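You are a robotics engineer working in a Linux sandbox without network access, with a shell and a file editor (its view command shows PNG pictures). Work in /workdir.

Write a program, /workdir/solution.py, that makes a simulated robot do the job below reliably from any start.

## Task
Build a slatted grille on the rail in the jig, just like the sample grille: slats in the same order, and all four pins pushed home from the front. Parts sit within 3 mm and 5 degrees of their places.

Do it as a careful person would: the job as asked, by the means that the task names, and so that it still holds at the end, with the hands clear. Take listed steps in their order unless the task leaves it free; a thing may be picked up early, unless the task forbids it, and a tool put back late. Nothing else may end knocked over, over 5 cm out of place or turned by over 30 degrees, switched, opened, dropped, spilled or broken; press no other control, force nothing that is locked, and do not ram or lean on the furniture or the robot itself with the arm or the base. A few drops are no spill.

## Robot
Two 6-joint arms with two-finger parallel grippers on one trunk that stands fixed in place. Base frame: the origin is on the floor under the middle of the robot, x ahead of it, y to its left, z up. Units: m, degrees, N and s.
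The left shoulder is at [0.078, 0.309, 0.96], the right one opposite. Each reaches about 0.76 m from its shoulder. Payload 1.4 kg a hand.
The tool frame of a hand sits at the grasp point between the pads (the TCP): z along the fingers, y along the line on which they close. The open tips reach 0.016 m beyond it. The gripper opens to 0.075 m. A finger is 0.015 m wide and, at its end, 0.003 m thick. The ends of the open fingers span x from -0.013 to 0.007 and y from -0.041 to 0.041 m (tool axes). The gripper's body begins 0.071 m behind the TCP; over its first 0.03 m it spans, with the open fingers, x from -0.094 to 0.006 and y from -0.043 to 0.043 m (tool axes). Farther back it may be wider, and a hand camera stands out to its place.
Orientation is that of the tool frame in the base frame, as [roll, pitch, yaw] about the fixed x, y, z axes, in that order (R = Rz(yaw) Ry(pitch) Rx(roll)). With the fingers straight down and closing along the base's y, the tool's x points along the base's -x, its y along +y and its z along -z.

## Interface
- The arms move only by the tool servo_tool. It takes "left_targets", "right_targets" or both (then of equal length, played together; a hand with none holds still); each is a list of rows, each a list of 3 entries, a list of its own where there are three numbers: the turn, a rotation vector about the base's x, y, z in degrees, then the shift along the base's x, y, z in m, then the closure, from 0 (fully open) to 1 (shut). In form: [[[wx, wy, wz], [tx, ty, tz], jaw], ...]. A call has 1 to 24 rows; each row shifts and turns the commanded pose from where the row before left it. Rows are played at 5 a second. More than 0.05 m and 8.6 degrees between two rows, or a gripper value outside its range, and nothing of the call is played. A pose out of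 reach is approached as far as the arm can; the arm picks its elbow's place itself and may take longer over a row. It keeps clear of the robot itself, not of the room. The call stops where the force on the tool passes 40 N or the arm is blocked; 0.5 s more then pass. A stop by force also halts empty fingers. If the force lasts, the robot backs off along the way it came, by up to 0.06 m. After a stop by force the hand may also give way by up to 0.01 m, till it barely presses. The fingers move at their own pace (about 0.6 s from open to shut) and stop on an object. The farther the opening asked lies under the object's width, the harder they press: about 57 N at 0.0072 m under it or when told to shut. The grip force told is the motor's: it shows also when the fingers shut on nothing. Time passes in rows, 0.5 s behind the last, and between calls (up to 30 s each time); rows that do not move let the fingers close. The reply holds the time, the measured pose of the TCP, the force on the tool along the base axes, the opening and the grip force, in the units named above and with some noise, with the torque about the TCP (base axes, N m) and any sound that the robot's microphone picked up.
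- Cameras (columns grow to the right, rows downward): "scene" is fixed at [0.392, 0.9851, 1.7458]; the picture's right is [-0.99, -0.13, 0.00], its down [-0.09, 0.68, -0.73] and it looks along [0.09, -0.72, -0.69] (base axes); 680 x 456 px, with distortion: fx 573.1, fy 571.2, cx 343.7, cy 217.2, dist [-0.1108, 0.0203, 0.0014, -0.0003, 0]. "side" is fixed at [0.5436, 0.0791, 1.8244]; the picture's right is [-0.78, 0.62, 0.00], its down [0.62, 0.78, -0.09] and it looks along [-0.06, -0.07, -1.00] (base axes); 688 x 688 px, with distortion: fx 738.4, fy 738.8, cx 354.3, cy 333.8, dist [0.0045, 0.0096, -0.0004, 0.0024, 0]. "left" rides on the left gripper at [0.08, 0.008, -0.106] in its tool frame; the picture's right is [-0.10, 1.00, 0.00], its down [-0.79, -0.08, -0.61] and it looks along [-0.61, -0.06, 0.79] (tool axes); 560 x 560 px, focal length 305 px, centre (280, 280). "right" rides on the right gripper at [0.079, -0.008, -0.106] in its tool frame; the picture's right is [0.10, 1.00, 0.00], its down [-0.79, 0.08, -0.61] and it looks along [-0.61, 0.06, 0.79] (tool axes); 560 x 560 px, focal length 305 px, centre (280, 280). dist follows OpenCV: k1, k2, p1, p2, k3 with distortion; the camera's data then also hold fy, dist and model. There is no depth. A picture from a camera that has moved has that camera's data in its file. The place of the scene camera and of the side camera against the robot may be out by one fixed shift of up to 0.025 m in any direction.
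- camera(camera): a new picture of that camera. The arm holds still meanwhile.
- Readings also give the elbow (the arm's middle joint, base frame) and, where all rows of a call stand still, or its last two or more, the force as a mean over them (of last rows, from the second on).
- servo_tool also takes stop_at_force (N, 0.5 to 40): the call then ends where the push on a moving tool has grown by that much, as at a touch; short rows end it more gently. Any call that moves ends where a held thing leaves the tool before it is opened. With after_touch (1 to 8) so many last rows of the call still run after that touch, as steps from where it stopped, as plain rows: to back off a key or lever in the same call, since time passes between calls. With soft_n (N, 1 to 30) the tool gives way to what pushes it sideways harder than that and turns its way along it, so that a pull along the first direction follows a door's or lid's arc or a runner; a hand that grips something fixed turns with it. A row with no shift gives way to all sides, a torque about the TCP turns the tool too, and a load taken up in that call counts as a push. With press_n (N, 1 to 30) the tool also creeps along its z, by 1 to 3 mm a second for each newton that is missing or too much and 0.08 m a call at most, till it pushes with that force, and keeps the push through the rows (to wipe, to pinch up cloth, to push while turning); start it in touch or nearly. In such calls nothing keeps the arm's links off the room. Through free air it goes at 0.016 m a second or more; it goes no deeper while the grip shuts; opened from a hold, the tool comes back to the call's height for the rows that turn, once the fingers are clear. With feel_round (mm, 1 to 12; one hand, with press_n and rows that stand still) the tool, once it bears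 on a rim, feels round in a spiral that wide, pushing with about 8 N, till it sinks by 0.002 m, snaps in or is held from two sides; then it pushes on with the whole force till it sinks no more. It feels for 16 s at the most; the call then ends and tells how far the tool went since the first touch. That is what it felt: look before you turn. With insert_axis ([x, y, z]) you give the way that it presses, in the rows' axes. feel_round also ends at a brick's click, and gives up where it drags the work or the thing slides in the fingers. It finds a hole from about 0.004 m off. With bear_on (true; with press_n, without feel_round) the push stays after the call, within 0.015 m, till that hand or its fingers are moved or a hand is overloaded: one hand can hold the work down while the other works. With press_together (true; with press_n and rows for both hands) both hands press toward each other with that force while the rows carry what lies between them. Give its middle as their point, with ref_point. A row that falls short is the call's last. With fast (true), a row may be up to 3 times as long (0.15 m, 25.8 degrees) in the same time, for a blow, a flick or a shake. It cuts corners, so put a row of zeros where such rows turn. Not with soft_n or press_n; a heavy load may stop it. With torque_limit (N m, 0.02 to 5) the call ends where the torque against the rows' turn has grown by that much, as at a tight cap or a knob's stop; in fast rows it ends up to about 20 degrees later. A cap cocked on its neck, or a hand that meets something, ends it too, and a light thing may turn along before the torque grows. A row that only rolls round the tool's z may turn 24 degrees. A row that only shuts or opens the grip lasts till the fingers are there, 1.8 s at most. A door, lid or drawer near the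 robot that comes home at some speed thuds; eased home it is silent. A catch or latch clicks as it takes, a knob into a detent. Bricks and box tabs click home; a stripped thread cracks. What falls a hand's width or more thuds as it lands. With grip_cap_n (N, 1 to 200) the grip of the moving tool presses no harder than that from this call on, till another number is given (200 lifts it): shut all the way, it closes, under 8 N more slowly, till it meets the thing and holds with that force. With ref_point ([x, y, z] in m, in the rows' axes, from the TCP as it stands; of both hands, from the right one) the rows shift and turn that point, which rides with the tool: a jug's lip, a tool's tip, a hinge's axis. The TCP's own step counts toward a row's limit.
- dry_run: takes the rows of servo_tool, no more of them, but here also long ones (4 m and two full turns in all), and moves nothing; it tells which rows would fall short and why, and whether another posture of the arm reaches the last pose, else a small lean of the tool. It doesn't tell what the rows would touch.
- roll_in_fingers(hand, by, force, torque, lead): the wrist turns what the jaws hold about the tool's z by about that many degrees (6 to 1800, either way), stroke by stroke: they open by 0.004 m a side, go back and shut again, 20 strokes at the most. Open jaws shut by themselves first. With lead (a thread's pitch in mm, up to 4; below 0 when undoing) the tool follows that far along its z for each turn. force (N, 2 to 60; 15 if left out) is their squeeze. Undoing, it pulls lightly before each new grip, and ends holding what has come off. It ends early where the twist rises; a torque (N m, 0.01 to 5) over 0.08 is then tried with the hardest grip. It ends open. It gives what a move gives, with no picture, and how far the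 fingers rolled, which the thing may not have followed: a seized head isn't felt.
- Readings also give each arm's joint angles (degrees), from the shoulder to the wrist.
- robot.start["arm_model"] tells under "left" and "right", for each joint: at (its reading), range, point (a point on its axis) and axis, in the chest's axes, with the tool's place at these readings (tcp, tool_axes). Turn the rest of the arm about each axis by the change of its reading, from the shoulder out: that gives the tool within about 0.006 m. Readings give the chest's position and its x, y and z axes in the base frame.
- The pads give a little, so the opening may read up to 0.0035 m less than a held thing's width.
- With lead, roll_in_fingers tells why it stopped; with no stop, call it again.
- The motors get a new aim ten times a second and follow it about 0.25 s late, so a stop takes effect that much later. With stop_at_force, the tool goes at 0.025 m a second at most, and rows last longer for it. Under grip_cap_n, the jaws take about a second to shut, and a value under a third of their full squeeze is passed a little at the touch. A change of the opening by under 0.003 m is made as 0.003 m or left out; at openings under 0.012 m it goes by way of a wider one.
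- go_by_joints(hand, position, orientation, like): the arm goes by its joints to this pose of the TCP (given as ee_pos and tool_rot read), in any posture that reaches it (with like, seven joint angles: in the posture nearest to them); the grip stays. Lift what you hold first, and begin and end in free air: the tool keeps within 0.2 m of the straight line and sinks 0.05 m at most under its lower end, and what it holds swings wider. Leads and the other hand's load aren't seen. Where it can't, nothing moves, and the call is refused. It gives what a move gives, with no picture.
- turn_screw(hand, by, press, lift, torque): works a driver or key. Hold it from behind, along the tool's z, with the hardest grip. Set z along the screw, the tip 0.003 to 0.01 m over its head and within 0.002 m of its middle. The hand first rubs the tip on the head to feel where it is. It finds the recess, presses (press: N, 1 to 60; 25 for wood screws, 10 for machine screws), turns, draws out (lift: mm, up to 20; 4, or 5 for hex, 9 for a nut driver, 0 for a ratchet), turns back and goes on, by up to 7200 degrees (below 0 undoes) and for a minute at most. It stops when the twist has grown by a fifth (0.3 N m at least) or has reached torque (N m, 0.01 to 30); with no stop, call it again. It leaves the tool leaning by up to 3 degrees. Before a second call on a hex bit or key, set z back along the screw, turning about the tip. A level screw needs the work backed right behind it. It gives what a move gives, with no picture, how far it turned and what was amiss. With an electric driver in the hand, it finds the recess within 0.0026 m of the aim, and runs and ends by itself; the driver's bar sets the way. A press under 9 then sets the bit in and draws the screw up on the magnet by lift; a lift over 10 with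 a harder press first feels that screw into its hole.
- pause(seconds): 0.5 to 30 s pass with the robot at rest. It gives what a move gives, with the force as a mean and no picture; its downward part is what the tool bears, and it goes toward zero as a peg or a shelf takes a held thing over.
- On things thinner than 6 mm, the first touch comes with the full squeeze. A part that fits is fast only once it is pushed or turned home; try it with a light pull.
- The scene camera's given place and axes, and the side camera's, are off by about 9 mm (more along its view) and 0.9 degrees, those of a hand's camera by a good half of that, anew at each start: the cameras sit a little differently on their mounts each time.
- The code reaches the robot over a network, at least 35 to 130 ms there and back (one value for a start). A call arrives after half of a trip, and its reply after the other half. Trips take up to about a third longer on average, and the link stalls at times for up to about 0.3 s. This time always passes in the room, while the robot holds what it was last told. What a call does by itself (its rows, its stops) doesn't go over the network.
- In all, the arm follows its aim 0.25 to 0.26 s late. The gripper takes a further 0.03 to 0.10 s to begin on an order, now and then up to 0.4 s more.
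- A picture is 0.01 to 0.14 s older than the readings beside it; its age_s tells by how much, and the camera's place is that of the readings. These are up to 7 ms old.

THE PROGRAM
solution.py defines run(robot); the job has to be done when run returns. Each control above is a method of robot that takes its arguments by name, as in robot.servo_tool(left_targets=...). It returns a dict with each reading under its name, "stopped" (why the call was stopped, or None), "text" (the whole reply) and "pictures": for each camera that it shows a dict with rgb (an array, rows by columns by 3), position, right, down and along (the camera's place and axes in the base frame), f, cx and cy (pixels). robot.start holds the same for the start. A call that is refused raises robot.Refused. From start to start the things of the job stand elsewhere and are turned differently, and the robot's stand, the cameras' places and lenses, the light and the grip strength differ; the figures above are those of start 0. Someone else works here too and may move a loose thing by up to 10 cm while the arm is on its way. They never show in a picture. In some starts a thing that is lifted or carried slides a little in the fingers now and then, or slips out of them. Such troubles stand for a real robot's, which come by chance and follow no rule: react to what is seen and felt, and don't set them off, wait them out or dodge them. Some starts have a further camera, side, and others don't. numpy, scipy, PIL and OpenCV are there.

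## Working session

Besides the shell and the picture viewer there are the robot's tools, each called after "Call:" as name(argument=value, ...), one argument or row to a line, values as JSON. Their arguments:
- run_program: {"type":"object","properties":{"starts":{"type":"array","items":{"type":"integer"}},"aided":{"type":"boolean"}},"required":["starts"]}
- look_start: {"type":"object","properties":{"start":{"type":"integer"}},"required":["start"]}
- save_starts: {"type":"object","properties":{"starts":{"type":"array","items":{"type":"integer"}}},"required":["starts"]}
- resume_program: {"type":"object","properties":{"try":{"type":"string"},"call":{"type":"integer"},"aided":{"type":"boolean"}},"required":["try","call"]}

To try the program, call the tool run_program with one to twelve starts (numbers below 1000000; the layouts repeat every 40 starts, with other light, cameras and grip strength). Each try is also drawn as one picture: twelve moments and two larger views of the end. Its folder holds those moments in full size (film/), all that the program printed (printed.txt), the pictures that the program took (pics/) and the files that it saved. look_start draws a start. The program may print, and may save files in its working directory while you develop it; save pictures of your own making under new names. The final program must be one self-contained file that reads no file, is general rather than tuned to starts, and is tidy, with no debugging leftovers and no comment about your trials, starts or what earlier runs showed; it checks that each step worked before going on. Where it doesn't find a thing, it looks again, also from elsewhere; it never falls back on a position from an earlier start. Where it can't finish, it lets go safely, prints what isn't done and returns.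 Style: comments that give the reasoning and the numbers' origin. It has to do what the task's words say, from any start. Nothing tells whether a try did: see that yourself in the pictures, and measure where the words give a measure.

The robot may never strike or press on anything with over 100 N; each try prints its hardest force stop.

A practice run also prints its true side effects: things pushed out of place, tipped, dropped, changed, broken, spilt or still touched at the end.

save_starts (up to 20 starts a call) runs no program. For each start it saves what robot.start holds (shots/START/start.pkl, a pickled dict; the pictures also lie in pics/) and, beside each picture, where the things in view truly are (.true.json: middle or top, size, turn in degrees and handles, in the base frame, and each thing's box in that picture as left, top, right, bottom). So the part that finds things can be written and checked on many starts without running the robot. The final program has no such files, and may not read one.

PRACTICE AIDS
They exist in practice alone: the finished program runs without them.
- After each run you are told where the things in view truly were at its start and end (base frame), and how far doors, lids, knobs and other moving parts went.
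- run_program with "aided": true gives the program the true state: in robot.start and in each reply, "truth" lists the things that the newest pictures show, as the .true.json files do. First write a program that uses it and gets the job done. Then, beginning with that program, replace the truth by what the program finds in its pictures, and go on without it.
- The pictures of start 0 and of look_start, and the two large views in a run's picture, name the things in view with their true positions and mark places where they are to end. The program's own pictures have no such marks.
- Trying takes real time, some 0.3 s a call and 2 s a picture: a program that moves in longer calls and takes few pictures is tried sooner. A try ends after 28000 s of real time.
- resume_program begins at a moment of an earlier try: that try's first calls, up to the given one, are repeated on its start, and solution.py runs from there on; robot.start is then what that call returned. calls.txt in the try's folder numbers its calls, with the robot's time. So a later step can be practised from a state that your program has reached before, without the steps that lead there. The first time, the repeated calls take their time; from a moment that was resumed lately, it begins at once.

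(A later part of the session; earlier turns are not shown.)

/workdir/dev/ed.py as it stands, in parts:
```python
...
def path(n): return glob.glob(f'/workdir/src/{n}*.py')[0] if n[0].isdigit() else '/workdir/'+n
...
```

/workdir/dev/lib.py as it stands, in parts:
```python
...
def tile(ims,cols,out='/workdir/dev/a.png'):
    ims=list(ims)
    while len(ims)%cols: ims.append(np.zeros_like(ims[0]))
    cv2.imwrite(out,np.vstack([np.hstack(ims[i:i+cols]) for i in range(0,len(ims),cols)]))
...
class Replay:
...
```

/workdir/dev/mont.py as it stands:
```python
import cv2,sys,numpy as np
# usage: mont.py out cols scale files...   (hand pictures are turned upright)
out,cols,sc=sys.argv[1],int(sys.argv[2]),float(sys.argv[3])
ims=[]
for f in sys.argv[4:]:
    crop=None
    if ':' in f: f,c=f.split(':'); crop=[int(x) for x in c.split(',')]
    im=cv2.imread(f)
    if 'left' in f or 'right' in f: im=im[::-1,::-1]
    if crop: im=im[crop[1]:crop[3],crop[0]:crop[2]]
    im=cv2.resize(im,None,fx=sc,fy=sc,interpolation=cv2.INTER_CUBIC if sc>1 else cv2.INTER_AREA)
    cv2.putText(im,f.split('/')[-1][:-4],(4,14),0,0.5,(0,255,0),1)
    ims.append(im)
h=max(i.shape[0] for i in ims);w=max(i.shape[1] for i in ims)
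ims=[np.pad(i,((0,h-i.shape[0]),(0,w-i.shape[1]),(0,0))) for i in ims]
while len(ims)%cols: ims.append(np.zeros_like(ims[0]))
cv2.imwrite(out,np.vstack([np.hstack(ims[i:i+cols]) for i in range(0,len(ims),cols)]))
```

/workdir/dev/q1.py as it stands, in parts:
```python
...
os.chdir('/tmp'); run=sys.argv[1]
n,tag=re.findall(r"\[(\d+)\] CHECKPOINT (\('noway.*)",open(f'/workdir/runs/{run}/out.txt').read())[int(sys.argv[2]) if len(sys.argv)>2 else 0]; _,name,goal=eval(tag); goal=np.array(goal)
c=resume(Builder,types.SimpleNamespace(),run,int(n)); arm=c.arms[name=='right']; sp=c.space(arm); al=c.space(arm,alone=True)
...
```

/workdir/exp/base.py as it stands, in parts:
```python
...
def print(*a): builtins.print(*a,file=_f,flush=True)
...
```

View /workdir/dev/a.png

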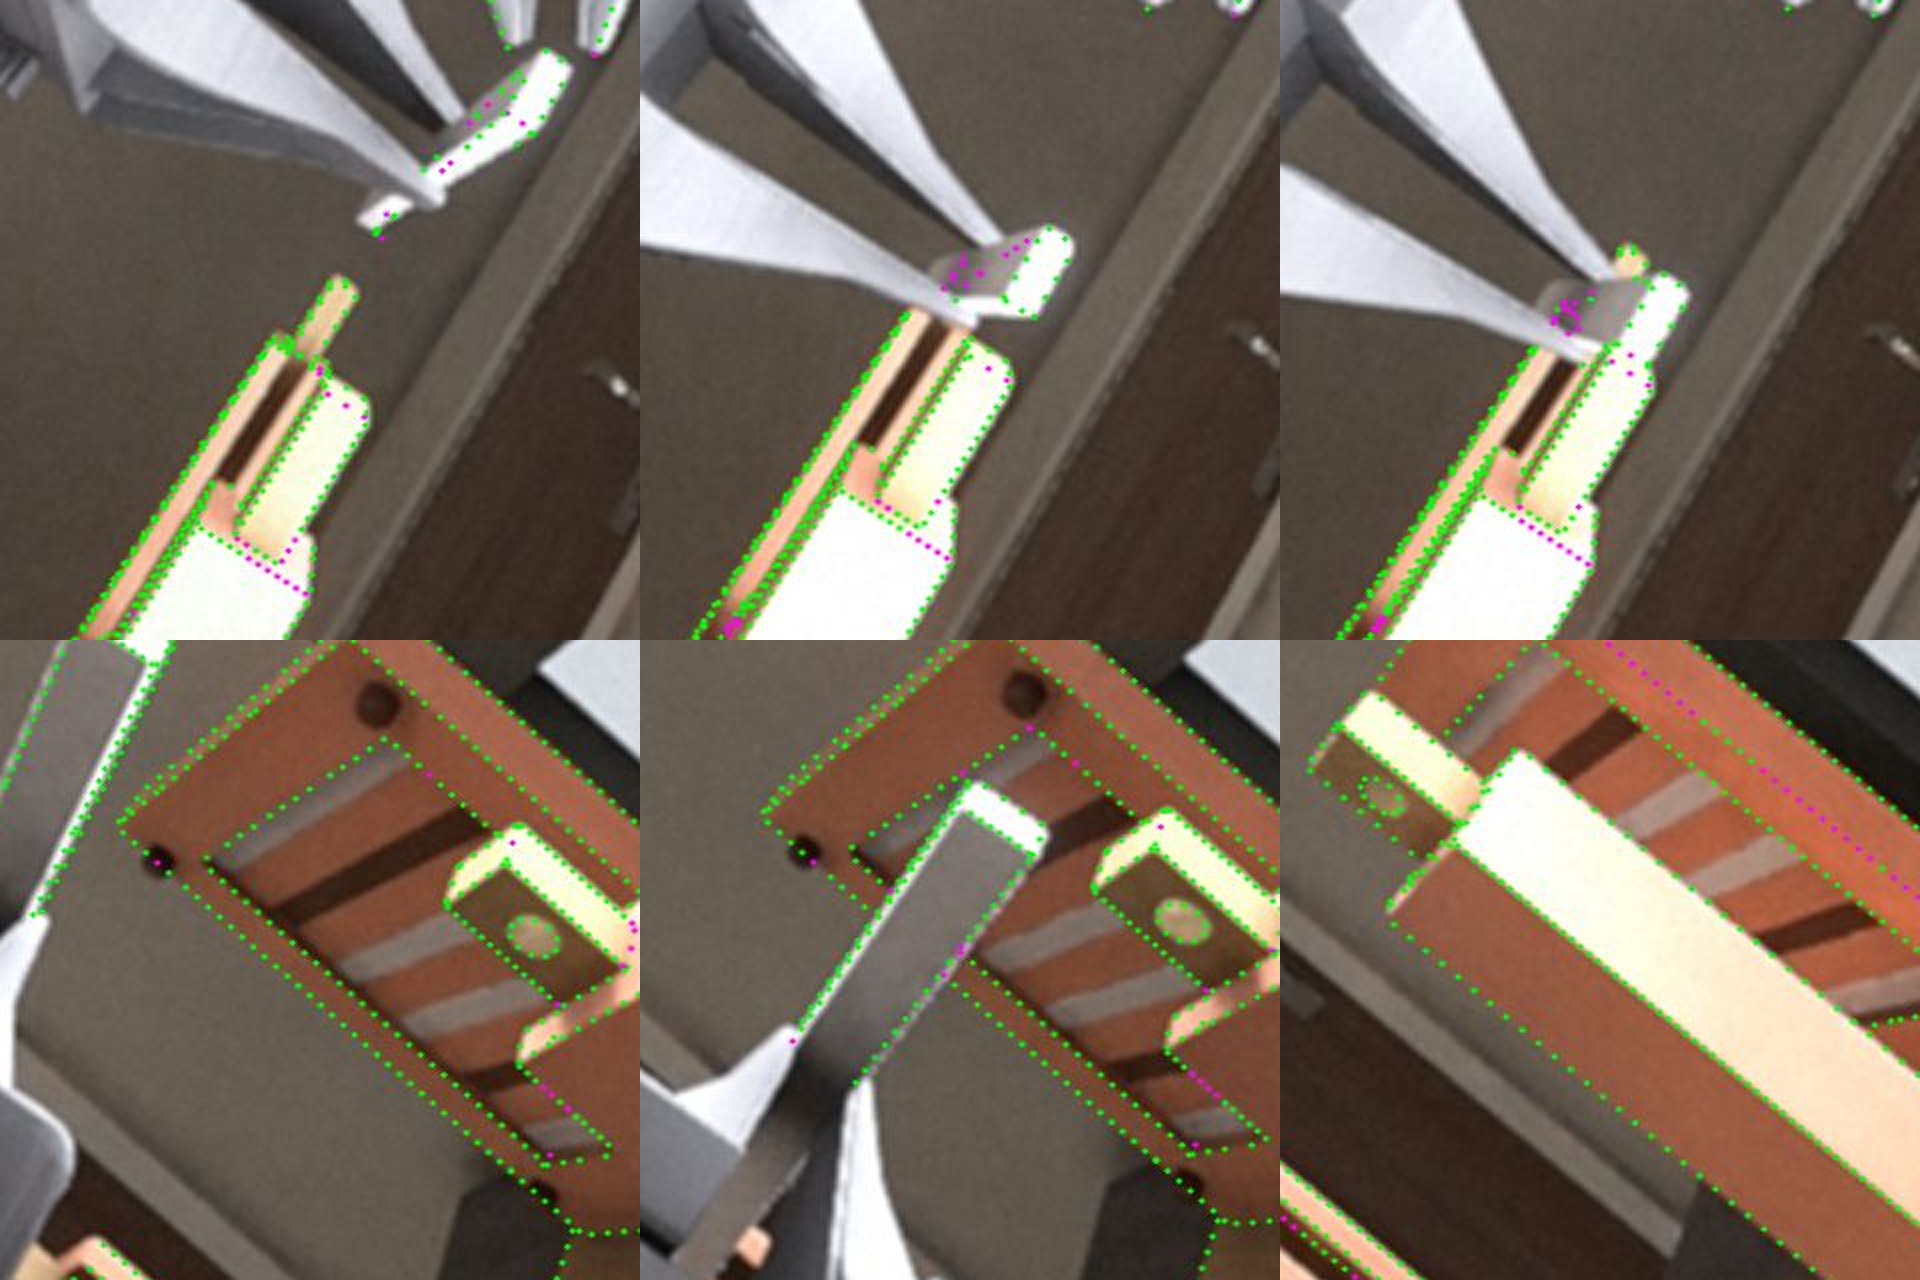

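```bash
cd /workdir && cat runs/028_start62/out.txt | awk -F'[][]' '$2>=706 && $2<=740' | cut -c1-135 | grep -v 'pic ' ; ls runs/028_start62/o07[123]*.jpg | xargs -n1 basename | tr '\n' ' '
```

```text
[707]  mv l 20 t=1461 err [-2.1  1.  -2.8] J [-12  13  58 -51  21  56] F [0.6, 1.3, 1.5] w 11.4 50.1  
[707] view right cost 3.3
[708]  mv r 7 t=1463 err [ 4.1 -1.5 -5.8] J [-35  71 -37  45  -4 -39] F [2.3, 1.2, -0.1] w 6.0 0.0  
[710]   confirm pin 0.74 0.93 [ 0.1  0.6  1.9  1.   0.2 -0.1]
[711]  mv l 11 t=1468 err [-0.7  1.5  0. ] J [ 17  14  36 -86 -10  -3] F [-3.2, 1.2, 4.2] w 11.4 50.6  
[711]   settle [-0.9  1.3 -0.3]
[712]  mv l 14 t=1471 err [-0.3  0.7 -0.6] J [  1  14  10 -33  19  31] F [-0.5, -0.1, -1.1] w 11.4 50.2  
[712]   PECK 0 [0. 0. 0.] [0. 0. 0.] [ 6.7 -0.   0. ]
[713]  mv l 3 t=1472 err [ 0.5  0.1 -0.2] J [  7  21  -5 -33  -8  31] F [-0.1, -0.3, -0.8] w 11.4 49.5  
[714]   SURPRISE 0.58 [0.98 0.97 0.97 0.97 0.97]
[715]   SEEN [ 8.8 -4.7 -0.4]
[716]  mv l 2 t=1476 err [-3.1 -1.3  0.3] J [-32 -64  70  -6 -16   7] F [-3.4, 0.3, 0.2] w 11.4 49.8  
[717]  mv l 9 t=1478 err [-2.6 -0.3 -0.1] J [-25 -10  63 -87  13  17] F [-4.1, 0.8, 0.9] w 11.4 49.9  
[717]   SINK 1 [[-2.6, -0.1, -0.1]]
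[718]  mv l 4 t=1480 err [ 0.7 -0.5 -0.2] J [ 12  37   1 -71 -41  15] F [1.0, -0.4, -1.9] w 11.4 49.7  
[719]  mv l 1 t=1481 err [ 0.1 -0.1 -0.6] J [ 13  36  20 -89 -42  15] F [1.1, -0.9, -0.8] w 19.4 0.2  
[720]  mv l 6 t=1482 err [ 0.3 -0.3 -1.6] J [ 17  50  21 -76 -57  -3] F [2.1, 0.3, 3.0] w 19.4 0.0  
[722]   confirm pin 0.31 0.43 [ 0.6  0.2  3.5 -0.  -8.6  5.4]
[722]   PROUD pin 0.31 [[-0.6, -0.6, -1.0]]
[722] view left cost 1.6
[723]  mv l 23 t=1490 err [-1.4  0.2 -3.4] J [-20  28  41 -41  45 -20] F [-1.8, -0.2, 1.2] w 11.2 50.2  
[724]   confirm pin 0.31 0.44 [ -4.6   0.6  15.4  -1.4 -18.6   8. ]
[724]   PROUD pin 0.31 [[-1.0, -0.0, 0.0]]
[724] view left cost 1.8
[725]  mv l 20 t=1496 err [-0.1  0.5 -1.3] J [ 23   2   9   4 -43  22] F [-0.5, -1.0, -1.3] w 11.1 49.9  
[726]   confirm pin 0.48 0.65 [-1.1  0.3 16.3 -3.4 11.   1.7]
[726]   PROUD pin 0.67 [[-18.6, 1.7, -1.8]]
[726] PUSH left 1.7 [ 0.95  0.07 -0.31] [ -16. -108.  132.   -5.   19.  -69.]
[727]  mv l 4 t=1498 err [ 0.6 -1.1  4.6] J [-37 -27 -39   4  51  14] F [-3.2, -0.2, 0.2] w 11.1 50.4  
[729]  mv l 11 t=1501 err [-0.8 -0.7  0.4] J [-14 -21  -9  45   4 -20] F [1.0, -1.0, -0.5] w 11.1 50.2  
[729]   settle [-0.6  0.5  0.3]
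[730]  mv l 16 t=1505 err [-2.7 -0.1 -2.1] J [-10 -40  54  20   3 -22] F [-2.3, 0.3, -0.2] w 11.1 50.4  
[731]  mv l 9 t=1507 err [-0.4  0.2  2.1] J [ 10 -33   7  -4 -18 -26] F [-2.9, 1.2, -1.3] w 11.1 49.7  
[731]   PUSHED [-0.4  0.2  2.1]
[732]  mv l 16 t=1511 err [0.1 0.  1.4] J [ 16 -14  -3 -10 -36  13] F [4.8, 0.4, 0.0] w 11.1 49.9  
[733]  mv l 2 t=1512 err [0.7 0.8 1.4] J [ 32  -5  -4 -23 -41  16] F [4.8, -0.4, 0.2] w 11.1 50.2  
[735]   confirm pin 0.45 0.53 [-0.1  3.4 15.  -9.6 -0.8 10.5]
[735]   PROUD pin 0.45 [[-0.8, -0.1, -0.5]]
[735] view left cost 1.1
[736]  mv l 18 t=1518 err [-1.9  0.5 -0.2] J [  0 -50  30  24  -2 -33] F [4.1, -0.6, 2.3] w 11.1 50.4  
[737]   confirm pin 0.38 0.42 [ -3.8   1.9  17.8   0.8 -17.2   1.8]
[737]   PROUD pin 0.38 [[-1.0, -0.0, 0.0]]
[737] view left cost 0.8
[738]  mv l 20 t=1523 err [-1.7 -1.   1.9] J [-11 -50   6  23 -20  29] F [-0.5, -0.2, 1.6] w 11.1 49.8  
[739]   confirm pin 0.42 0.49 [-2.2  1.   9.6 -0.2 11.6  2.6]
[739]   PROUD pin 0.42 [[0.3, -0.1, -2.3]]
[739] TROUBLE the pin is not where it was leave>see_home>proud>lose
[739] CHECKPOINT trouble
[739] view left cost 3.8
[740]  mv l 11 t=1527 err [-1.3 -0.7  1. ] J [ -4 -38  28 -14 -17  57] F [3.0, -1.2, -0.1] w 11.1 50.2  
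o0710.jpg o0714.jpg o0715.jpg o0721.jpg o0722.jpg o0724.jpg o0726.jpg o0728.jpg o0734.jpg o0735.jpg o0737.jpg o0739.jpg 
```

```bash
cd /workdir && python3 dev/mont.py dev/a.png 3 0.55 runs/028_start62/o0{709,710,714,715,721,722}.jpg; grep ' pic ' runs/028_start62/out.txt | awk -F'[][]' '$2>=700 && $2<=722' | sed 's/[a-z]*sl:[0-9.]* //g' | cut -c1-150;  cat runs/028_start97/out.txt | awk -F'[][]' '$2>=690 && $2<=733' | cut -c1-135 | grep -v 'pic \|mv '
```

```text
[702]  pic l cam [ 0.4 -0.2  0.1 -0.   0.1 -0.1] F:0.97 F:0.97 ji:0.91 sagr:0.89 ra:0.99 pibl:0.97 pi:0.98 pi:0.95 pi:0.94 pi:0.99
[706]  pic l cam [ 0.3 -0.8  0.1  0.1  0.  -0. ] F:0.92 F:0.94 ji:0.92 sagr:0.89 ra:0.99 pibl:0.97 pi:0.98 pi:0.99 pi:0.93 pi:0.88
[709]  pic r cam [ 0.4 -0.1  0.1 -0.1  0.   0.1] F:0.97 F:0.99 ji:0.87 sagr:0.99 ra:0.92 pibl:0.93 st:0.89 st:0.91 tora:1.00 pi:0.98 pi:1.00 pi:1.00 p
[710]  pic l cam [-1.1 -0.5  0.5 -0.1 -0.1 -0.1] F:0.95 F:0.97 ji:0.88 sagr:0.98 ra:0.99 pibl:0.94 st:0.96 tora:1.00 pi:0.98 pi:0.97 pi:1.00 pi:0.51
[710]  pic r cam [ 0.  0.  0. -0. -0.  0.] F:0.98 F:1.00 ji:0.88 sagr:0.99 ra:0.92 pibl:0.94 st:0.89 st:0.91 tora:1.00 pi:0.98 pi:1.00 pi:1.00 pi:0.96
[710]  pic l cam [-0.  -0.1 -0.1 -0.  -0.   0. ] F:0.97 F:0.98 ji:0.92 sagr:0.98 ra:1.00 pibl:0.94 st:0.96 tora:1.00 pi:0.98 pi:0.97 pi:1.00 pi:0.95
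[714]  pic r cam [ 0.5 -0.1  0.1  0.  -0.   0. ] F:0.97 F:0.99 ji:0.90 sagr:0.98 pibl:0.97 st:0.94 st:0.89 tora:0.99 pi:0.96
[715]  pic l cam [-0.6 -0.5 -0.3  0.1 -0.  -0.1] F:0.97 F:0.94 ji:0.94 ra:1.00 pibl:0.94 st:0.97 tora:0.99 pi:0.99 pi:0.95 pi:0.64
[721]  pic l cam [-0.6 -0.3  0.4 -0.  -0.  -0.1] F:0.96 F:0.95 ji:0.82 sagr:0.98 ra:1.00 pibl:0.96 st:0.99 tora:0.99 pi:0.99 pi:0.97 pi:0.15
[722]  pic r cam [ 0.5 -0.3  0.2  0.  -0.  -0. ] F:0.96 F:1.00 ji:0.94 sagr:1.00 ra:0.93 pibl:0.93 st:0.88 st:0.93 tora:1.00 pi:1.00 pi:0.98 pi:1.00 p
[692]   SURPRISE 0.28 [0.89 0.27 0.27 0.6  0.89]
[692]   PROUD top rail 0.88 [[-1.1, -0.1, 1.2], [-3.3, -0.1, 2.4]]
[692] PUSH right 6.7 [ 0.49  0.27 -0.83] [ 23. -72.  63.  63.   5.  86.]
[694]   SURPRISE 0.59 [0.81 0.61 0.61 0.61 0.61]
[695]   settle [-0.8 -0.1 -0.8]
[697]   PUSHED [2.1 0.6 3.9]
[701]   PROUD top rail 0.98 [[0.4, 0.0, -0.1], [-0.4, 0.0, 0.8]]
[701] SET top rail
[701] CHECKPOINT part
[701] PICK pin left 1.6 [ -3.    0.8  17.   20.9 158.8  -3.7] [-10. -39.  65.  39.   2.   5.]
[704]   settle [0.4 1.8 0.7]
[705]   settle [-1.2 -1.  -1.3]
[706]   settle [ 0.5 -1.1  0.6]
[711] view right cost 3.2
[715]   settle [-0.5 -1.1 -2. ]
[716]   settle [-0.1  0.2 -0.6]
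[717]   PECK 0 [0. 0. 0.] [0. 0. 0.] [7.1 0.7 1.1]
[719]   SURPRISE 0.7 [0.96 0.96 0.96 0.96 0.94]
[720]   SEEN [ 7.  -2.3  1. ]
[722]   SINK 1 [[-1.6, 0.2, 0.7]]
[727]   confirm pin 0.41 0.51 [-0.5 -0.9  6.9  6.9 -9.1 13.1]
[727]   PROUD pin 0.41 [[-1.2, 0.9, -0.5]]
[727] view left cost 1.3
[730]   confirm pin 0.17 0.28 [ 0.7  1.1 -6.2  8.4  9.5 18.5]
[730]   PROUD pin 0.17 [[-1.0, -0.0, 0.0]]
[730] view left cost 1.3
[732]   confirm pin 0.38 0.39 [-1.9 -0.1  2.1  3.1 -0.4 -1.8]
[732]   PROUD pin 0.38 [[-1.0, -0.0, 0.0]]
[732] TROUBLE the pin is not where it was leave>see_home>proud>lose
[732] CHECKPOINT trouble
[732] view left cost 3.9
```

View /workdir/dev/a.png

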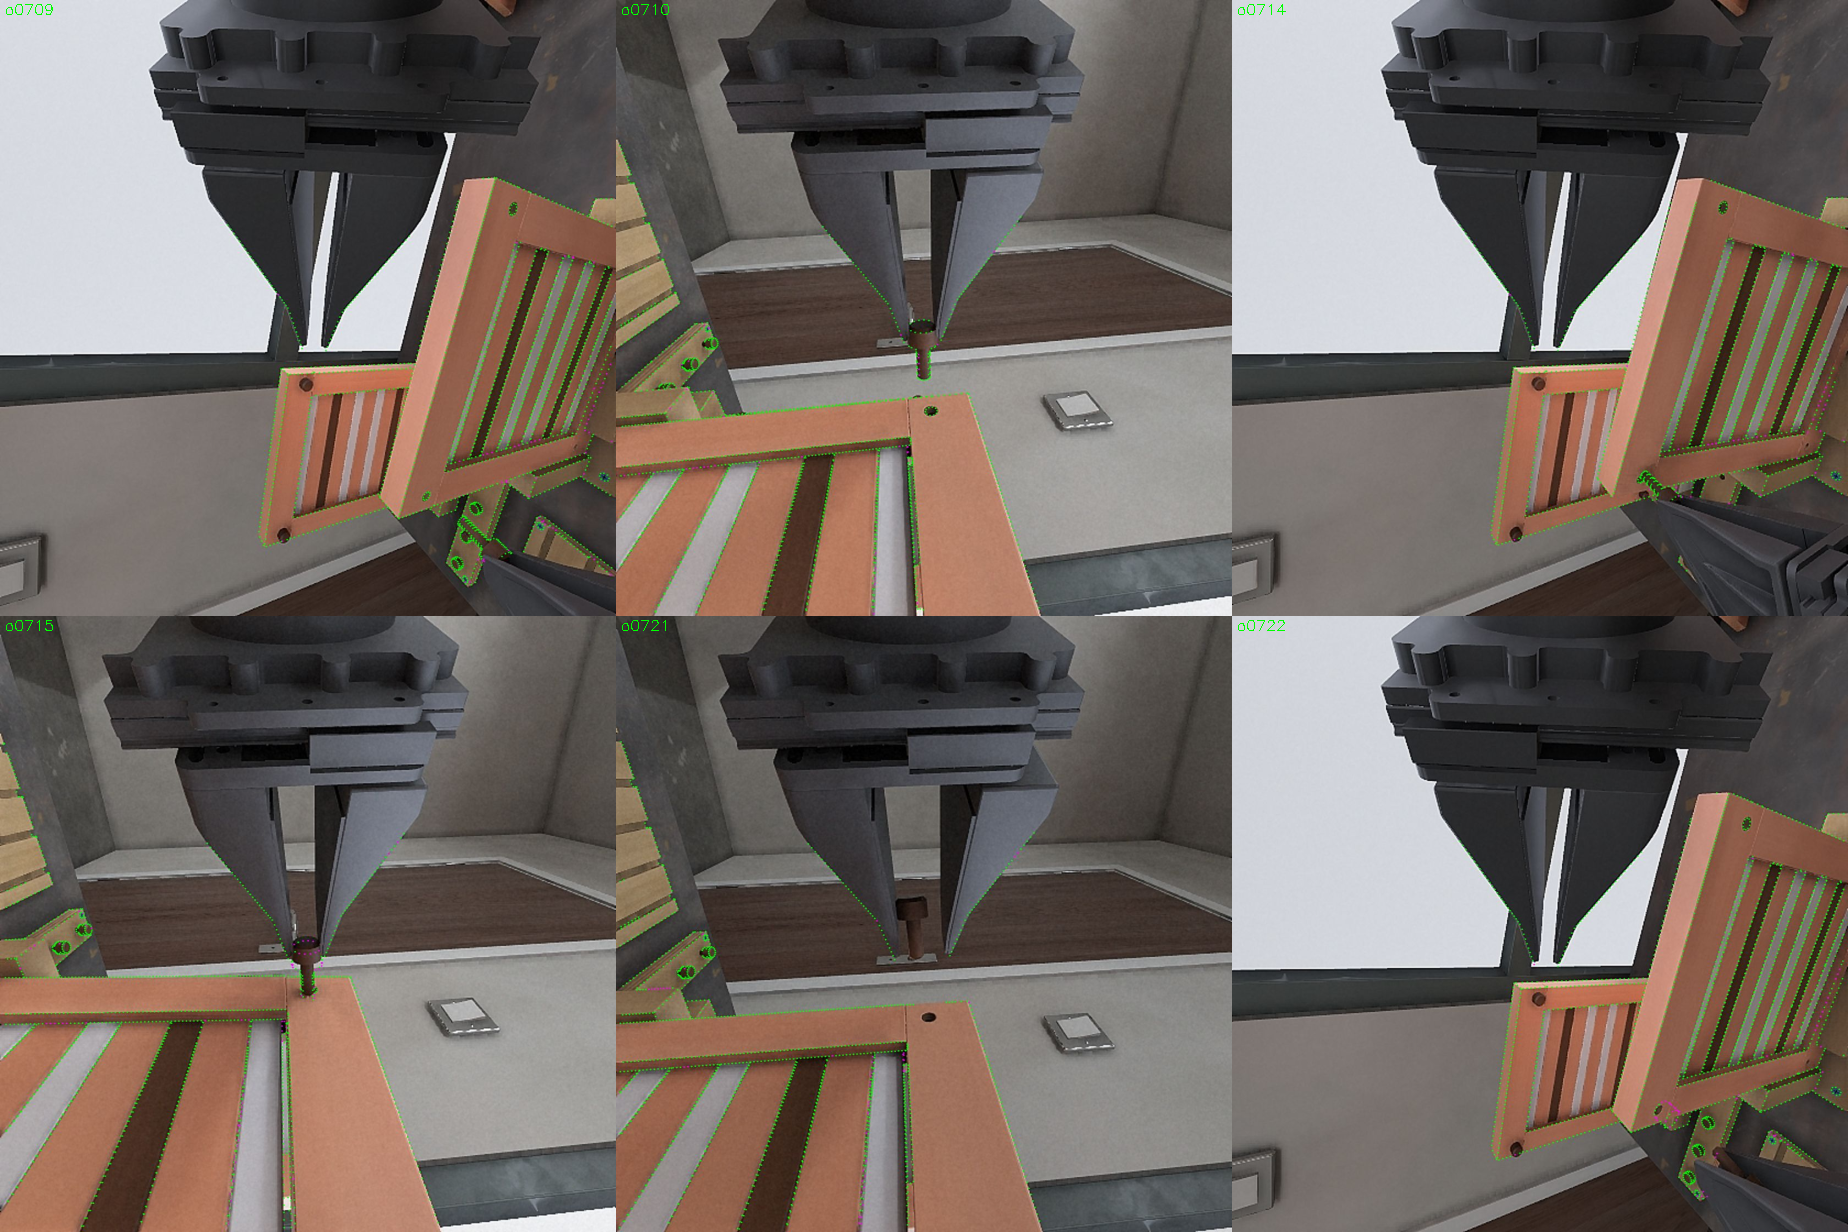

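```bash
cd /workdir && cat > dev/rail.py <<'E'
"pose of the top rail against the jig in the pictures after pin pecks"
from lib import *
import re
ims=[]
for run in sys.argv[1:]:
    L=open(f'/workdir/runs/{run}/out.txt').read().splitlines()
    cps=sorted(int(os.path.basename(f)[2:-4]) for f in glob.glob(f'/workdir/runs/{run}/cp*.pkl'))
    first=[int(l[1:l.index(']')]) for l in L if 'SET top' in l][0]
    seen=[(int(l[1:l.index(']')]),l) for l in L if 'SEEN' in l]; seen=[s for s in seen if s[0]>first]
    print(run,[l for l in L if 'PROUD top' in l][-1])
    for n,l in seen[:3]:
        pk=[x for x in L if 'PECK' in x and int(x[1:x.index(']')])<n][-1]
        print('  ',pk[:14],pk[pk.rindex('['):],l)
        im=cv2.imread(Replay(run).files[n])[::-1,::-1][270:370,230:330]
        im=cv2.resize(im,None,fx=3.6,fy=3.6,interpolation=cv2.INTER_CUBIC); cv2.putText(im,f'{run[-2:]} {n}',(2,16),0,.6,(0,255,0),2); ims.append((255*(im/255.)**.7).astype(np.uint8))
tile(ims,5)
E
./py dev/rail.py 028_start62 028_start97 028_start68 028_start45 027_start42
```

```text
028_start62 [699]   PROUD top rail 0.95 [[1.2, -0.1, 0.1], [1.1, -0.1, -0.3]]
   [712]   PECK 0 [ 6.7 -0.   0. ] [715]   SEEN [ 8.8 -4.7 -0.4]
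028_start97 [701]   PROUD top rail 0.98 [[0.4, 0.0, -0.1], [-0.4, 0.0, 0.8]]
   [717]   PECK 0 [7.1 0.7 1.1] [720]   SEEN [ 7.  -2.3  1. ]
   [884]   PECK 0 [9.9 2.1 1.5] [887]   SEEN [ 9.9 -0.1 -0. ]
   [920]   PECK 0 [8.  2.6 2.7] [923]   SEEN [ 6.6 -1.8 -0.6]
028_start68 [673]   PROUD top rail 0.94 [[0.6, -0.0, 0.2], [0.4, -0.0, -0.0]]
   [687]   PECK 0 [ 5.9 -1.6  1.2] [690]   SEEN [ 5.2 -6.4  0.4]
   [691]   PECK 1 [ 7.5 -2.3  0.9] [694]   SEEN [ 7.6 -2.1 -0.4]
   [737]   PECK 0 [7.4 2.5 1.3] [740]   SEEN [7.4 0.9 2.2]
028_start45 [721]   PROUD top rail 0.98 [[0.7, 0.2, 0.2], [0.5, 0.2, 0.2]]
   [737]   PECK 0 [6.9 1.5 2.2] [740]   SEEN [ 5.8 -1.   3.5]
   [783]   PECK 0 [7.5 3.9 1.2] [786]   SEEN [ 7.8 -0.2  2. ]
   [846]   PECK 2 [7.3 1.7 1.1] [849]   SEEN [ 4.8 -0.5 -0.2]
027_start42 [852]   PROUD top rail 0.96 [[0.2, 0.1, 0.1], [0.3, 0.1, 0.3]]
   [868]   PECK 0 [6.2 6.7 2.9] [871]   SEEN [2.2 2.9 0.4]
   [872]   PECK 1 [5.7 5.4 1.8] [875]   SEEN [3.3 1.2 0.6]
   [910]   PECK 0 [10.3  9.3  4.4] [913]   SEEN [6.6 4.3 4.7]
```

View /workdir/dev/a.png

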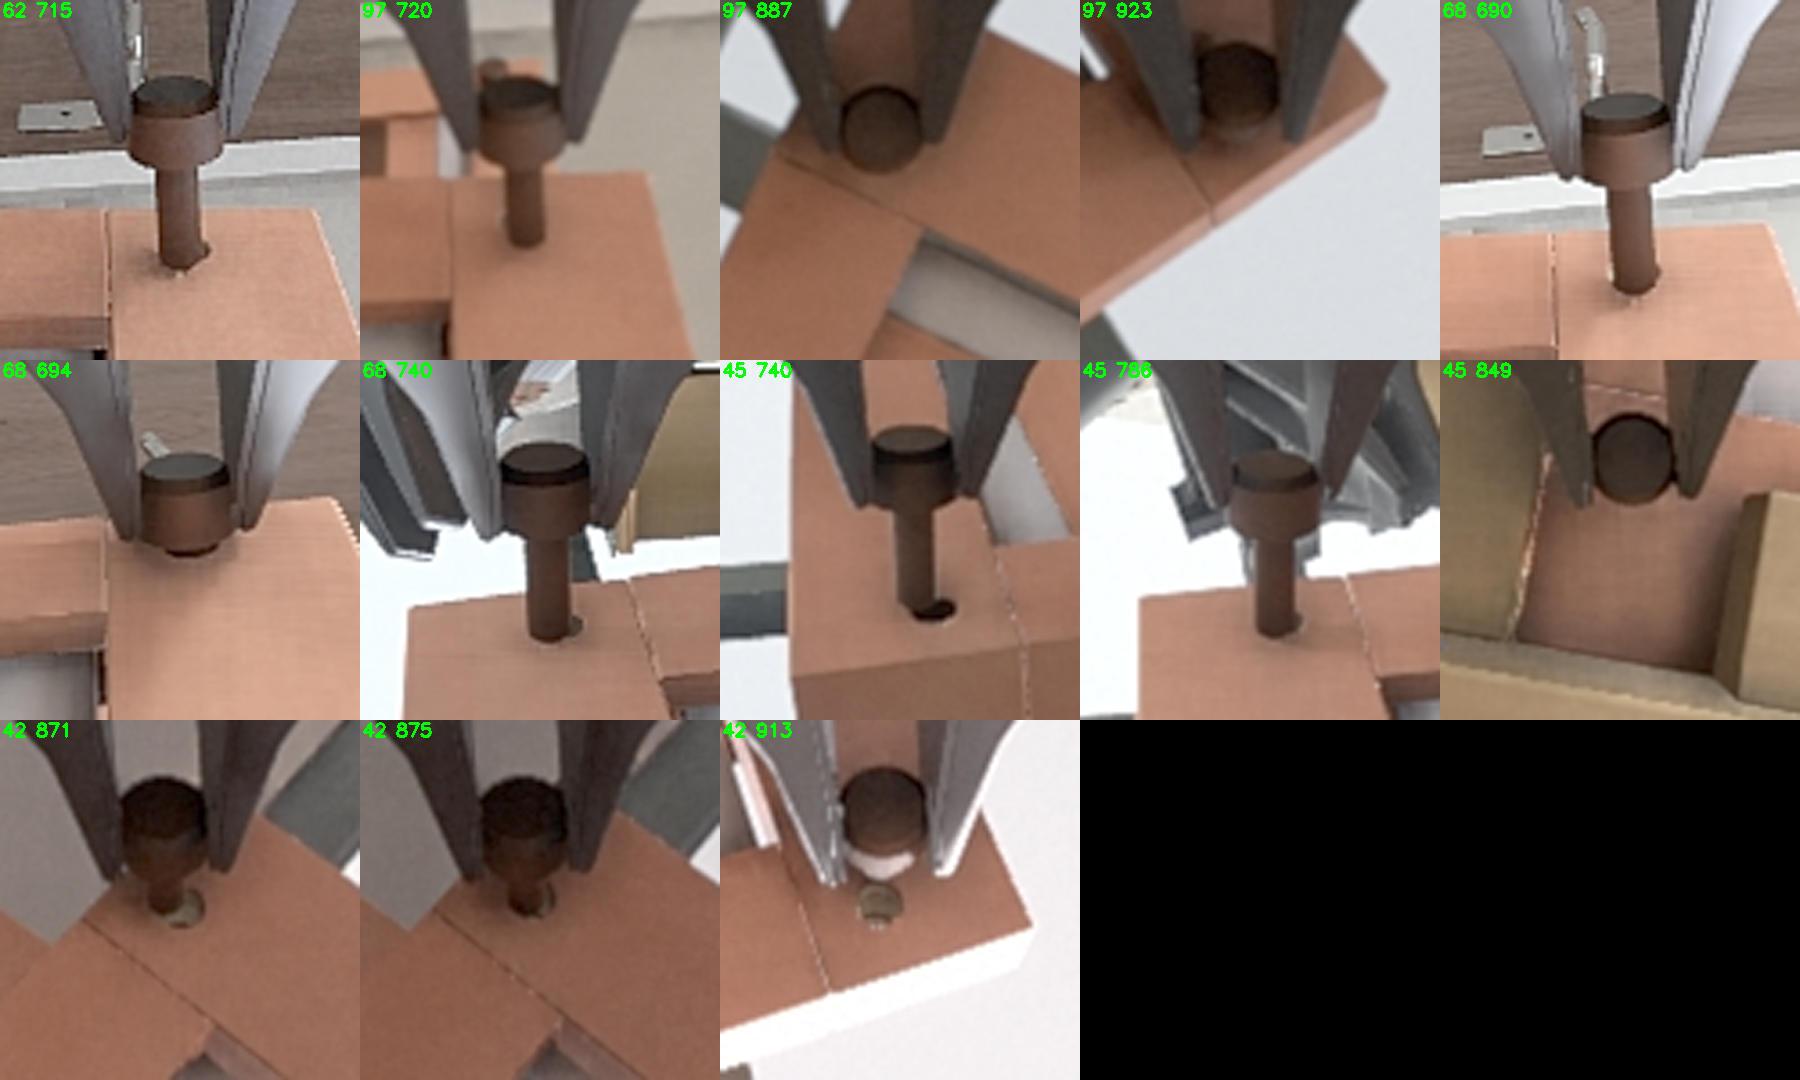

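```bash
cd /workdir && cat runs/028_start68/out.txt | awk -F'[][]' '($2>=708 && $2<=726) || ($2>=790 && $2<=800)' | sed 's/[a-z]*sl:[0-9.]* //g' | cut -c1-150 ;  cat runs/028_start45/out.txt | awk -F'[][]' '($2>=755 && $2<=770)' | sed 's/[a-z]*sl:[0-9.]* //g' | cut -c1-150
```

```text
[708]  mv l 8 t=1524 err [-0.2  0.5 -4.8] J [ 20  32  34  -5 -50 -11] F [5.0, -0.4, -1.3] w 0.0 37.4  
[709]  mv l 2 t=1525 err [ 0.   1.3 -5.1] J [ 36  42  42 -33 -65   0] F [3.1, -0.3, -0.9] w 0.0 38.0  
[710]  pic l cam [-0.8 -0.5 -0.2  0.  -0.  -0.1] F:1.00 F:0.94 ji:0.93 sagr:0.86 ra:0.99 pibl:0.97 st:0.98 tora:0.99 pi:0.97 pi:0.98 pi:0.99
[711]  pic r cam [-0.5  0.   0.2 -0.   0.  -0. ] F:0.98 F:1.00 ji:0.99 sagr:0.95 ra:0.98 st:0.98 tora:0.97 pi:0.97
[711]   PROUD pin 0.97 [[0.8, -0.0, 0.2]]
[711] SET pin
[711] CHECKPOINT part
[711] PICK pin left 1.7 [ -3.8   0.   17.    0.  155.   -0. ] [  7. -20.  29.  49.  -4.   7.]
[712]  mv l 19 t=1532 err [-0.7  0.1  0.8] J [ -4 -49  80 -37  21   3] F [-15.3, -3.2, 0.3] w 29.0 0.0  
[713]   SURPRISE 0.23 [0.78 0.96 0.95 0.95 0.95]
[713]  pic l cam [ -4.5 -10.   -3.6   1.6  -0.4  -0.1] F:0.96 F:0.89 sagr:0.90 ra:0.99 pibl:0.98 pi:0.99 pi:0.99 pi:0.94
[714]  mv l 12 t=1536 err [-1.6 -0.1 -1.3] J [ -2 -33  88 -36  12   0] F [-4.7, -1.5, 0.0] w 29.0 0.0  
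[714]   settle [-0.6  0.7 -0.1]
[715]  mv l 1 t=1537 err [ 1.3 -0.9  1.2] J [  2 -26  45 -64 -44   6] F [0.7, 0.2, -0.4] w 0.0 42.7  
[716]  mv l 1 t=1538 err [-1.1 -0.5 -1.7] J [ -2 -39 118 -78  -6   7] F [-2.2, 0.4, 0.1] w 29.0 0.1  
[717]  mv l 7 t=1540 err [-2.5 -0.5 -6.1] J [   0  -36  195 -117   -6    3] F [-6.0, -0.5, -1.4] w 29.0 0.2  
[717] TROUBLE the pin is not where it was fetch>take_up>pick>lose
[717] CHECKPOINT trouble
[717] view left cost 3.5
[718]  mv l 11 t=1543 err [-2.5  1.3 -6. ] J [ 19  42  43   3  -3 -16] F [2.3, 0.3, -0.3] w 6.0 0.1  
[719]   SURPRISE 0.85 [0.94]
[719]  pic l cam [ 2.1 -3.5 -1.1  0.3  0.4 -0. ] F:0.97 F:0.93 ji:1.00 sagr:0.88 ra:0.96 pibl:0.99 pi:0.96
[719] view left cost 3.6
[720]  mv l 14 t=1547 err [0.2 4.5 3.7] J [ 35 -20 -45  47  41  26] F [5.0, -1.4, 0.7] w 6.0 0.2  
[721]  pic l cam [ 0.3 -0.5 -0.6  0.1  0.1  0.1] F:0.85 F:0.96 ji:0.89 sagr:0.86 ra:0.97 pibl:0.95 st:0.96 pi:0.98 pi:0.99
[721]   opt pin [ 0.93  0.95  0.88 -0.56] [0.655 0.368 0.759]
[721]   opt pin [ 0.94  0.96  0.88 -0.56] [0.655 0.368 0.759]
[721] part pin 0.94 [0.655 0.368 0.759]
[721] PICK pin left 1.9 [ -4.5   0.   17.    0.  150.    0. ] [  7. -22.  33.  45.  -5.   7.]
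[722]  mv l 7 t=1550 err [-0.7 -2.   4.7] J [-30 -49 -16  71  49 -17] F [-7.0, -1.5, 0.4] w 29.0 0.0  
[723]  pic l cam [-3.1 -0.7 -1.4  0.3 -0.3  0.1] F:0.95 F:0.91 sagr:0.89 ra:0.98 pibl:0.98 pi:1.00 pi:0.94 pi:0.97
[724]  mv l 14 t=1554 err [-0.7 -1.5 -4.9] J [-12  67 -39  20  -7  12] F [3.5, 1.0, -0.6] w 29.0 0.0  
[724]   settle [-0.3  1.4 -4.4]
[725]  mv l 9 t=1556 err [-1.1  0.4 -4.3] J [  4  47 -11   6   9 -10] F [12.4, 1.2, -1.9] w 29.0 0.0  
[725]   settle [-0.9 -0.7 -0.7]
[726]  mv l 1 t=1558 err [-0.7  1.4 -5.3] J [ -3  64 -19  -9  66  -8] F [4.0, 0.7, 1.4] w 11.5 55.4  
[790]  pic l cam [ 0.8 -1.2 -0.5  0.1  0.1  0.1] F:0.97 F:0.98 ji:0.89 sagr:0.98 ra:0.95 pibl:0.88 st:0.97 pi:0.62
[791]  pic r cam [ 0.1 -0.3 -0.2  0.   0.  -0. ] F:0.98 F:0.98 ji:0.92 ra:0.95 st:0.97 pi:0.98
[791]   PROUD pin 0.96 [[1.1, -0.6, -0.1]]
[791] SET pin
[791] CHECKPOINT part
[791] PICK pin left 3.8 [ -3.8  -0.   17.    0.  155.    0. ] [ -2. -19.  27.  51.  -2.  -2.]
[792]  mv l 18 t=1692 err [ 6.6 -2.1  9.5] J [ -22   -3 -148  -18   26  -32] F [-14.7, -0.4, -1.0] w 29.0 0.1  
[793]   SURPRISE 0.17 [0.19 0.37 0.15 0.23 0.23]
[793]  pic l cam [ -3.3 -19.2  -5.8   3.3  -0.8  -0.4] F:0.80 F:0.78 ji:0.19 sagr:0.36 ra:0.73 pibl:0.14 pi:0.39
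[793]   confirm pin 0.39 0.37 [-9.5 -2.8 -0.5  0.1  0.   6.2]
[793] TROUBLE the pin is not where it was take_up>pick>hover_over>lose
[793] CHECKPOINT trouble
[793] view left cost 2.2
[794]  mv l 6 t=1696 err [-0.4 -0.4 -4.2] J [ -13  127 -158  140   29   19] F [13.7, 2.8, 1.5] w 6.0 0.1  
[795]   SURPRISE 0.2 [0.21 0.92 0.92 0.92 0.92]
[795]  pic l cam [ 2.3 22.2  2.6 -3.1  0.4  2.8] F:0.96 F:0.94 ji:0.91 sagr:0.81 ra:0.97 pibl:0.92 st:0.98 pi:0.93
[795] view left cost 4.0
[796]  mv l 12 t=1701 err [ 0.1  3.4 -3. ] J [ 54  35   5  13 -52  41] F [10.7, 0.0, 3.1] w 6.0 0.1  
[797]  pic l cam [-0.6 -1.7  0.   0.2  0.  -0. ] F:0.87 F:0.99 ji:0.90 sagr:0.95 ra:0.96 pibl:0.90 st:0.93 tora:0.91 pi:0.99 pi:1.00
[797]   opt pin [ 0.9   0.94  0.87 -0.51] [0.656 0.279 0.76 ]
[797]   opt pin [ 0.9   0.95  0.87 -0.51] [0.656 0.279 0.76 ]
[797] part pin 0.9 [0.656 0.279 0.76 ]
[797] PICK pin left 4.4 [ -3.8   0.   17.   -0.  155.    0. ] [ -2. -16.  20.  56.   0.  -2.]
[798]  mv l 12 t=1706 err [ 5.3 -0.9  8. ] J [  12  -70   14 -104  -65  -14] F [-11.6, 1.2, -0.8] w 29.0 0.1  
[799]   SURPRISE 0.17 [0.14 0.15 0.28 0.28 0.19]
[799]  pic l cam [ 3.3 -3.7 -1.1  0.7  0.3  0.3] F:0.75 F:0.80 ji:0.06 sagr:0.21 ra:0.79 pibl:0.28 pi:0.24
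[799]   confirm pin 0.23 0.23 [-2.6  1.6 -0.  -0.  -0.  -0. ]
[799] TROUBLE the pin is not where it was take_up>pick>hover_over>lose
[799] CHECKPOINT trouble
[799] view left cost 2.6
[800]  mv l 11 t=1711 err [ 7.3 -2.4  8.1] J [ -35   29 -178   20   22  -10] F [1.7, 0.2, 3.0] w 6.0 0.1 stopped in row 11 (left hand): the arm was bl
[800] TROUBLE the left arm was stopped on its way find_again>search>view>travel
[800] CHECKPOINT trouble
[800] view left cost 2.5
[755]  mv l 2 t=1567 err [-0.6 -1.1 -5.3] J [-26  62  10 -15  38   3] F [6.5, -2.4, -3.6] w 0.0 34.6  
[756]  pic l cam [-0.2 -2.7 -1.3  0.2 -0.  -0.1] F:0.99 F:0.98 ji:0.94 sagr:0.89 ra:0.81 st:0.96 st:0.96 tora:0.99 pi:1.00
[757]  pic r cam [ 0.4 -0.3  0.   0.1  0.   0. ] F:0.96 F:0.99 st:1.00 tora:0.98 pi:1.00
[757]   PROUD pin 0.99 [[1.5, -0.4, -0.3]]
[757] SET pin
[757] CHECKPOINT part
[757] PICK pin left 2.0 [ -4.5   0.   17.   -0.  150.    0. ] [ -5. -22.  35.  44.   6.  -4.]
[758]  mv l 18 t=1573 err [-0.8 -2.8  1. ] J [-42 -56  95 -57  51   9] F [-6.9, 1.3, -0.5] w 28.9 0.1  
[759]  pic l cam [-2.2 -0.9 -0.3  0.1 -0.2  0.1] F:0.96 F:0.84 ji:0.88 sagr:0.91 ra:0.99 pibl:0.98 pi:0.88 pi:0.95 pi:1.00
[760]  mv l 14 t=1576 err [-2.2 -0.6 -4.1] J [ -2  -4  90 -56 -18  -9] F [-0.1, -0.4, -0.3] w 28.9 0.0  
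[760]   settle [-1.8  1.4 -3.7]
[761]  mv l 9 t=1579 err [-3.  -0.9 -4.1] J [ -2 -32 145 -81 -31  -2] F [0.8, -0.6, -0.2] w 28.9 0.0  
[761]   settle [-1.6 -2.  -1.1]
[762]  mv l 9 t=1581 err [0.2 0.4 2. ] J [ 10 -34  27 -11 -29  17] F [-0.1, -0.9, 0.3] w 28.9 0.0  
[762]   settle [2.8 0.9 5.9]
[763]  mv l 4 t=1583 err [ -3.9   0.1 -10.2] J [ 14  34 131 -77 -57  -6] F [-4.3, 0.9, -0.7] w 28.9 0.0  
[763] TROUBLE the left hand met something fetch>take_up>pick>reach
[763] CHECKPOINT trouble
[763] PICK pin left 1.9 [ -4.5   0.   17.   -0.  150.    0. ] [ -5. -23.  36.  43.   5.  -4.]
[764]  mv l 3 t=1584 err [-2.6 -0.7 -8.1] J [ -7  69  19  -4   1 -16] F [-14.5, 0.9, -0.9] w 28.9 0.0  
[765]  pic l cam [-2.2 -0.6 -0.   0.1 -0.2  0. ] F:0.96 F:0.87 ji:0.67 sagr:0.92 ra:1.00 pibl:0.98 pi:0.94 pi:0.99 pi:0.98
[766]  mv l 13 t=1588 err [-1.8  1.1 -2.2] J [  9 -36 119 -74  -2   9] F [5.7, -0.7, 0.7] w 28.9 0.0  
[766]   settle [-1.5  3.1 -1.8]
[767]  mv l 9 t=1590 err [-0.6  0.2 -0.5] J [  6 -37  92 -70 -18   1] F [-10.1, 0.4, 1.2] w 28.9 0.1  
[767]   settle [ 0.5 -2.3  0.9]
[768]  mv l 9 t=1592 err [-0.2 -0.7  1.5] J [  3 -43  58 -34 -32  -6] F [-0.1, 0.1, 0.1] w 28.9 0.0  
[768]   settle [ 0.5 -1.3  2.2]
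[769]  mv l 1 t=1593 err [ 0.2 -0.2  2. ] J [  6 -47  57 -40 -29   5] F [7.6, -0.8, 0.1] w 11.4 50.0  
[770]  mv l 7 t=1595 err [-2.1 -0.2 -7.4] J [  3  62  21 -12 -29   8] F [-1.3, 0.0, -0.7] w 11.4 49.5  
```

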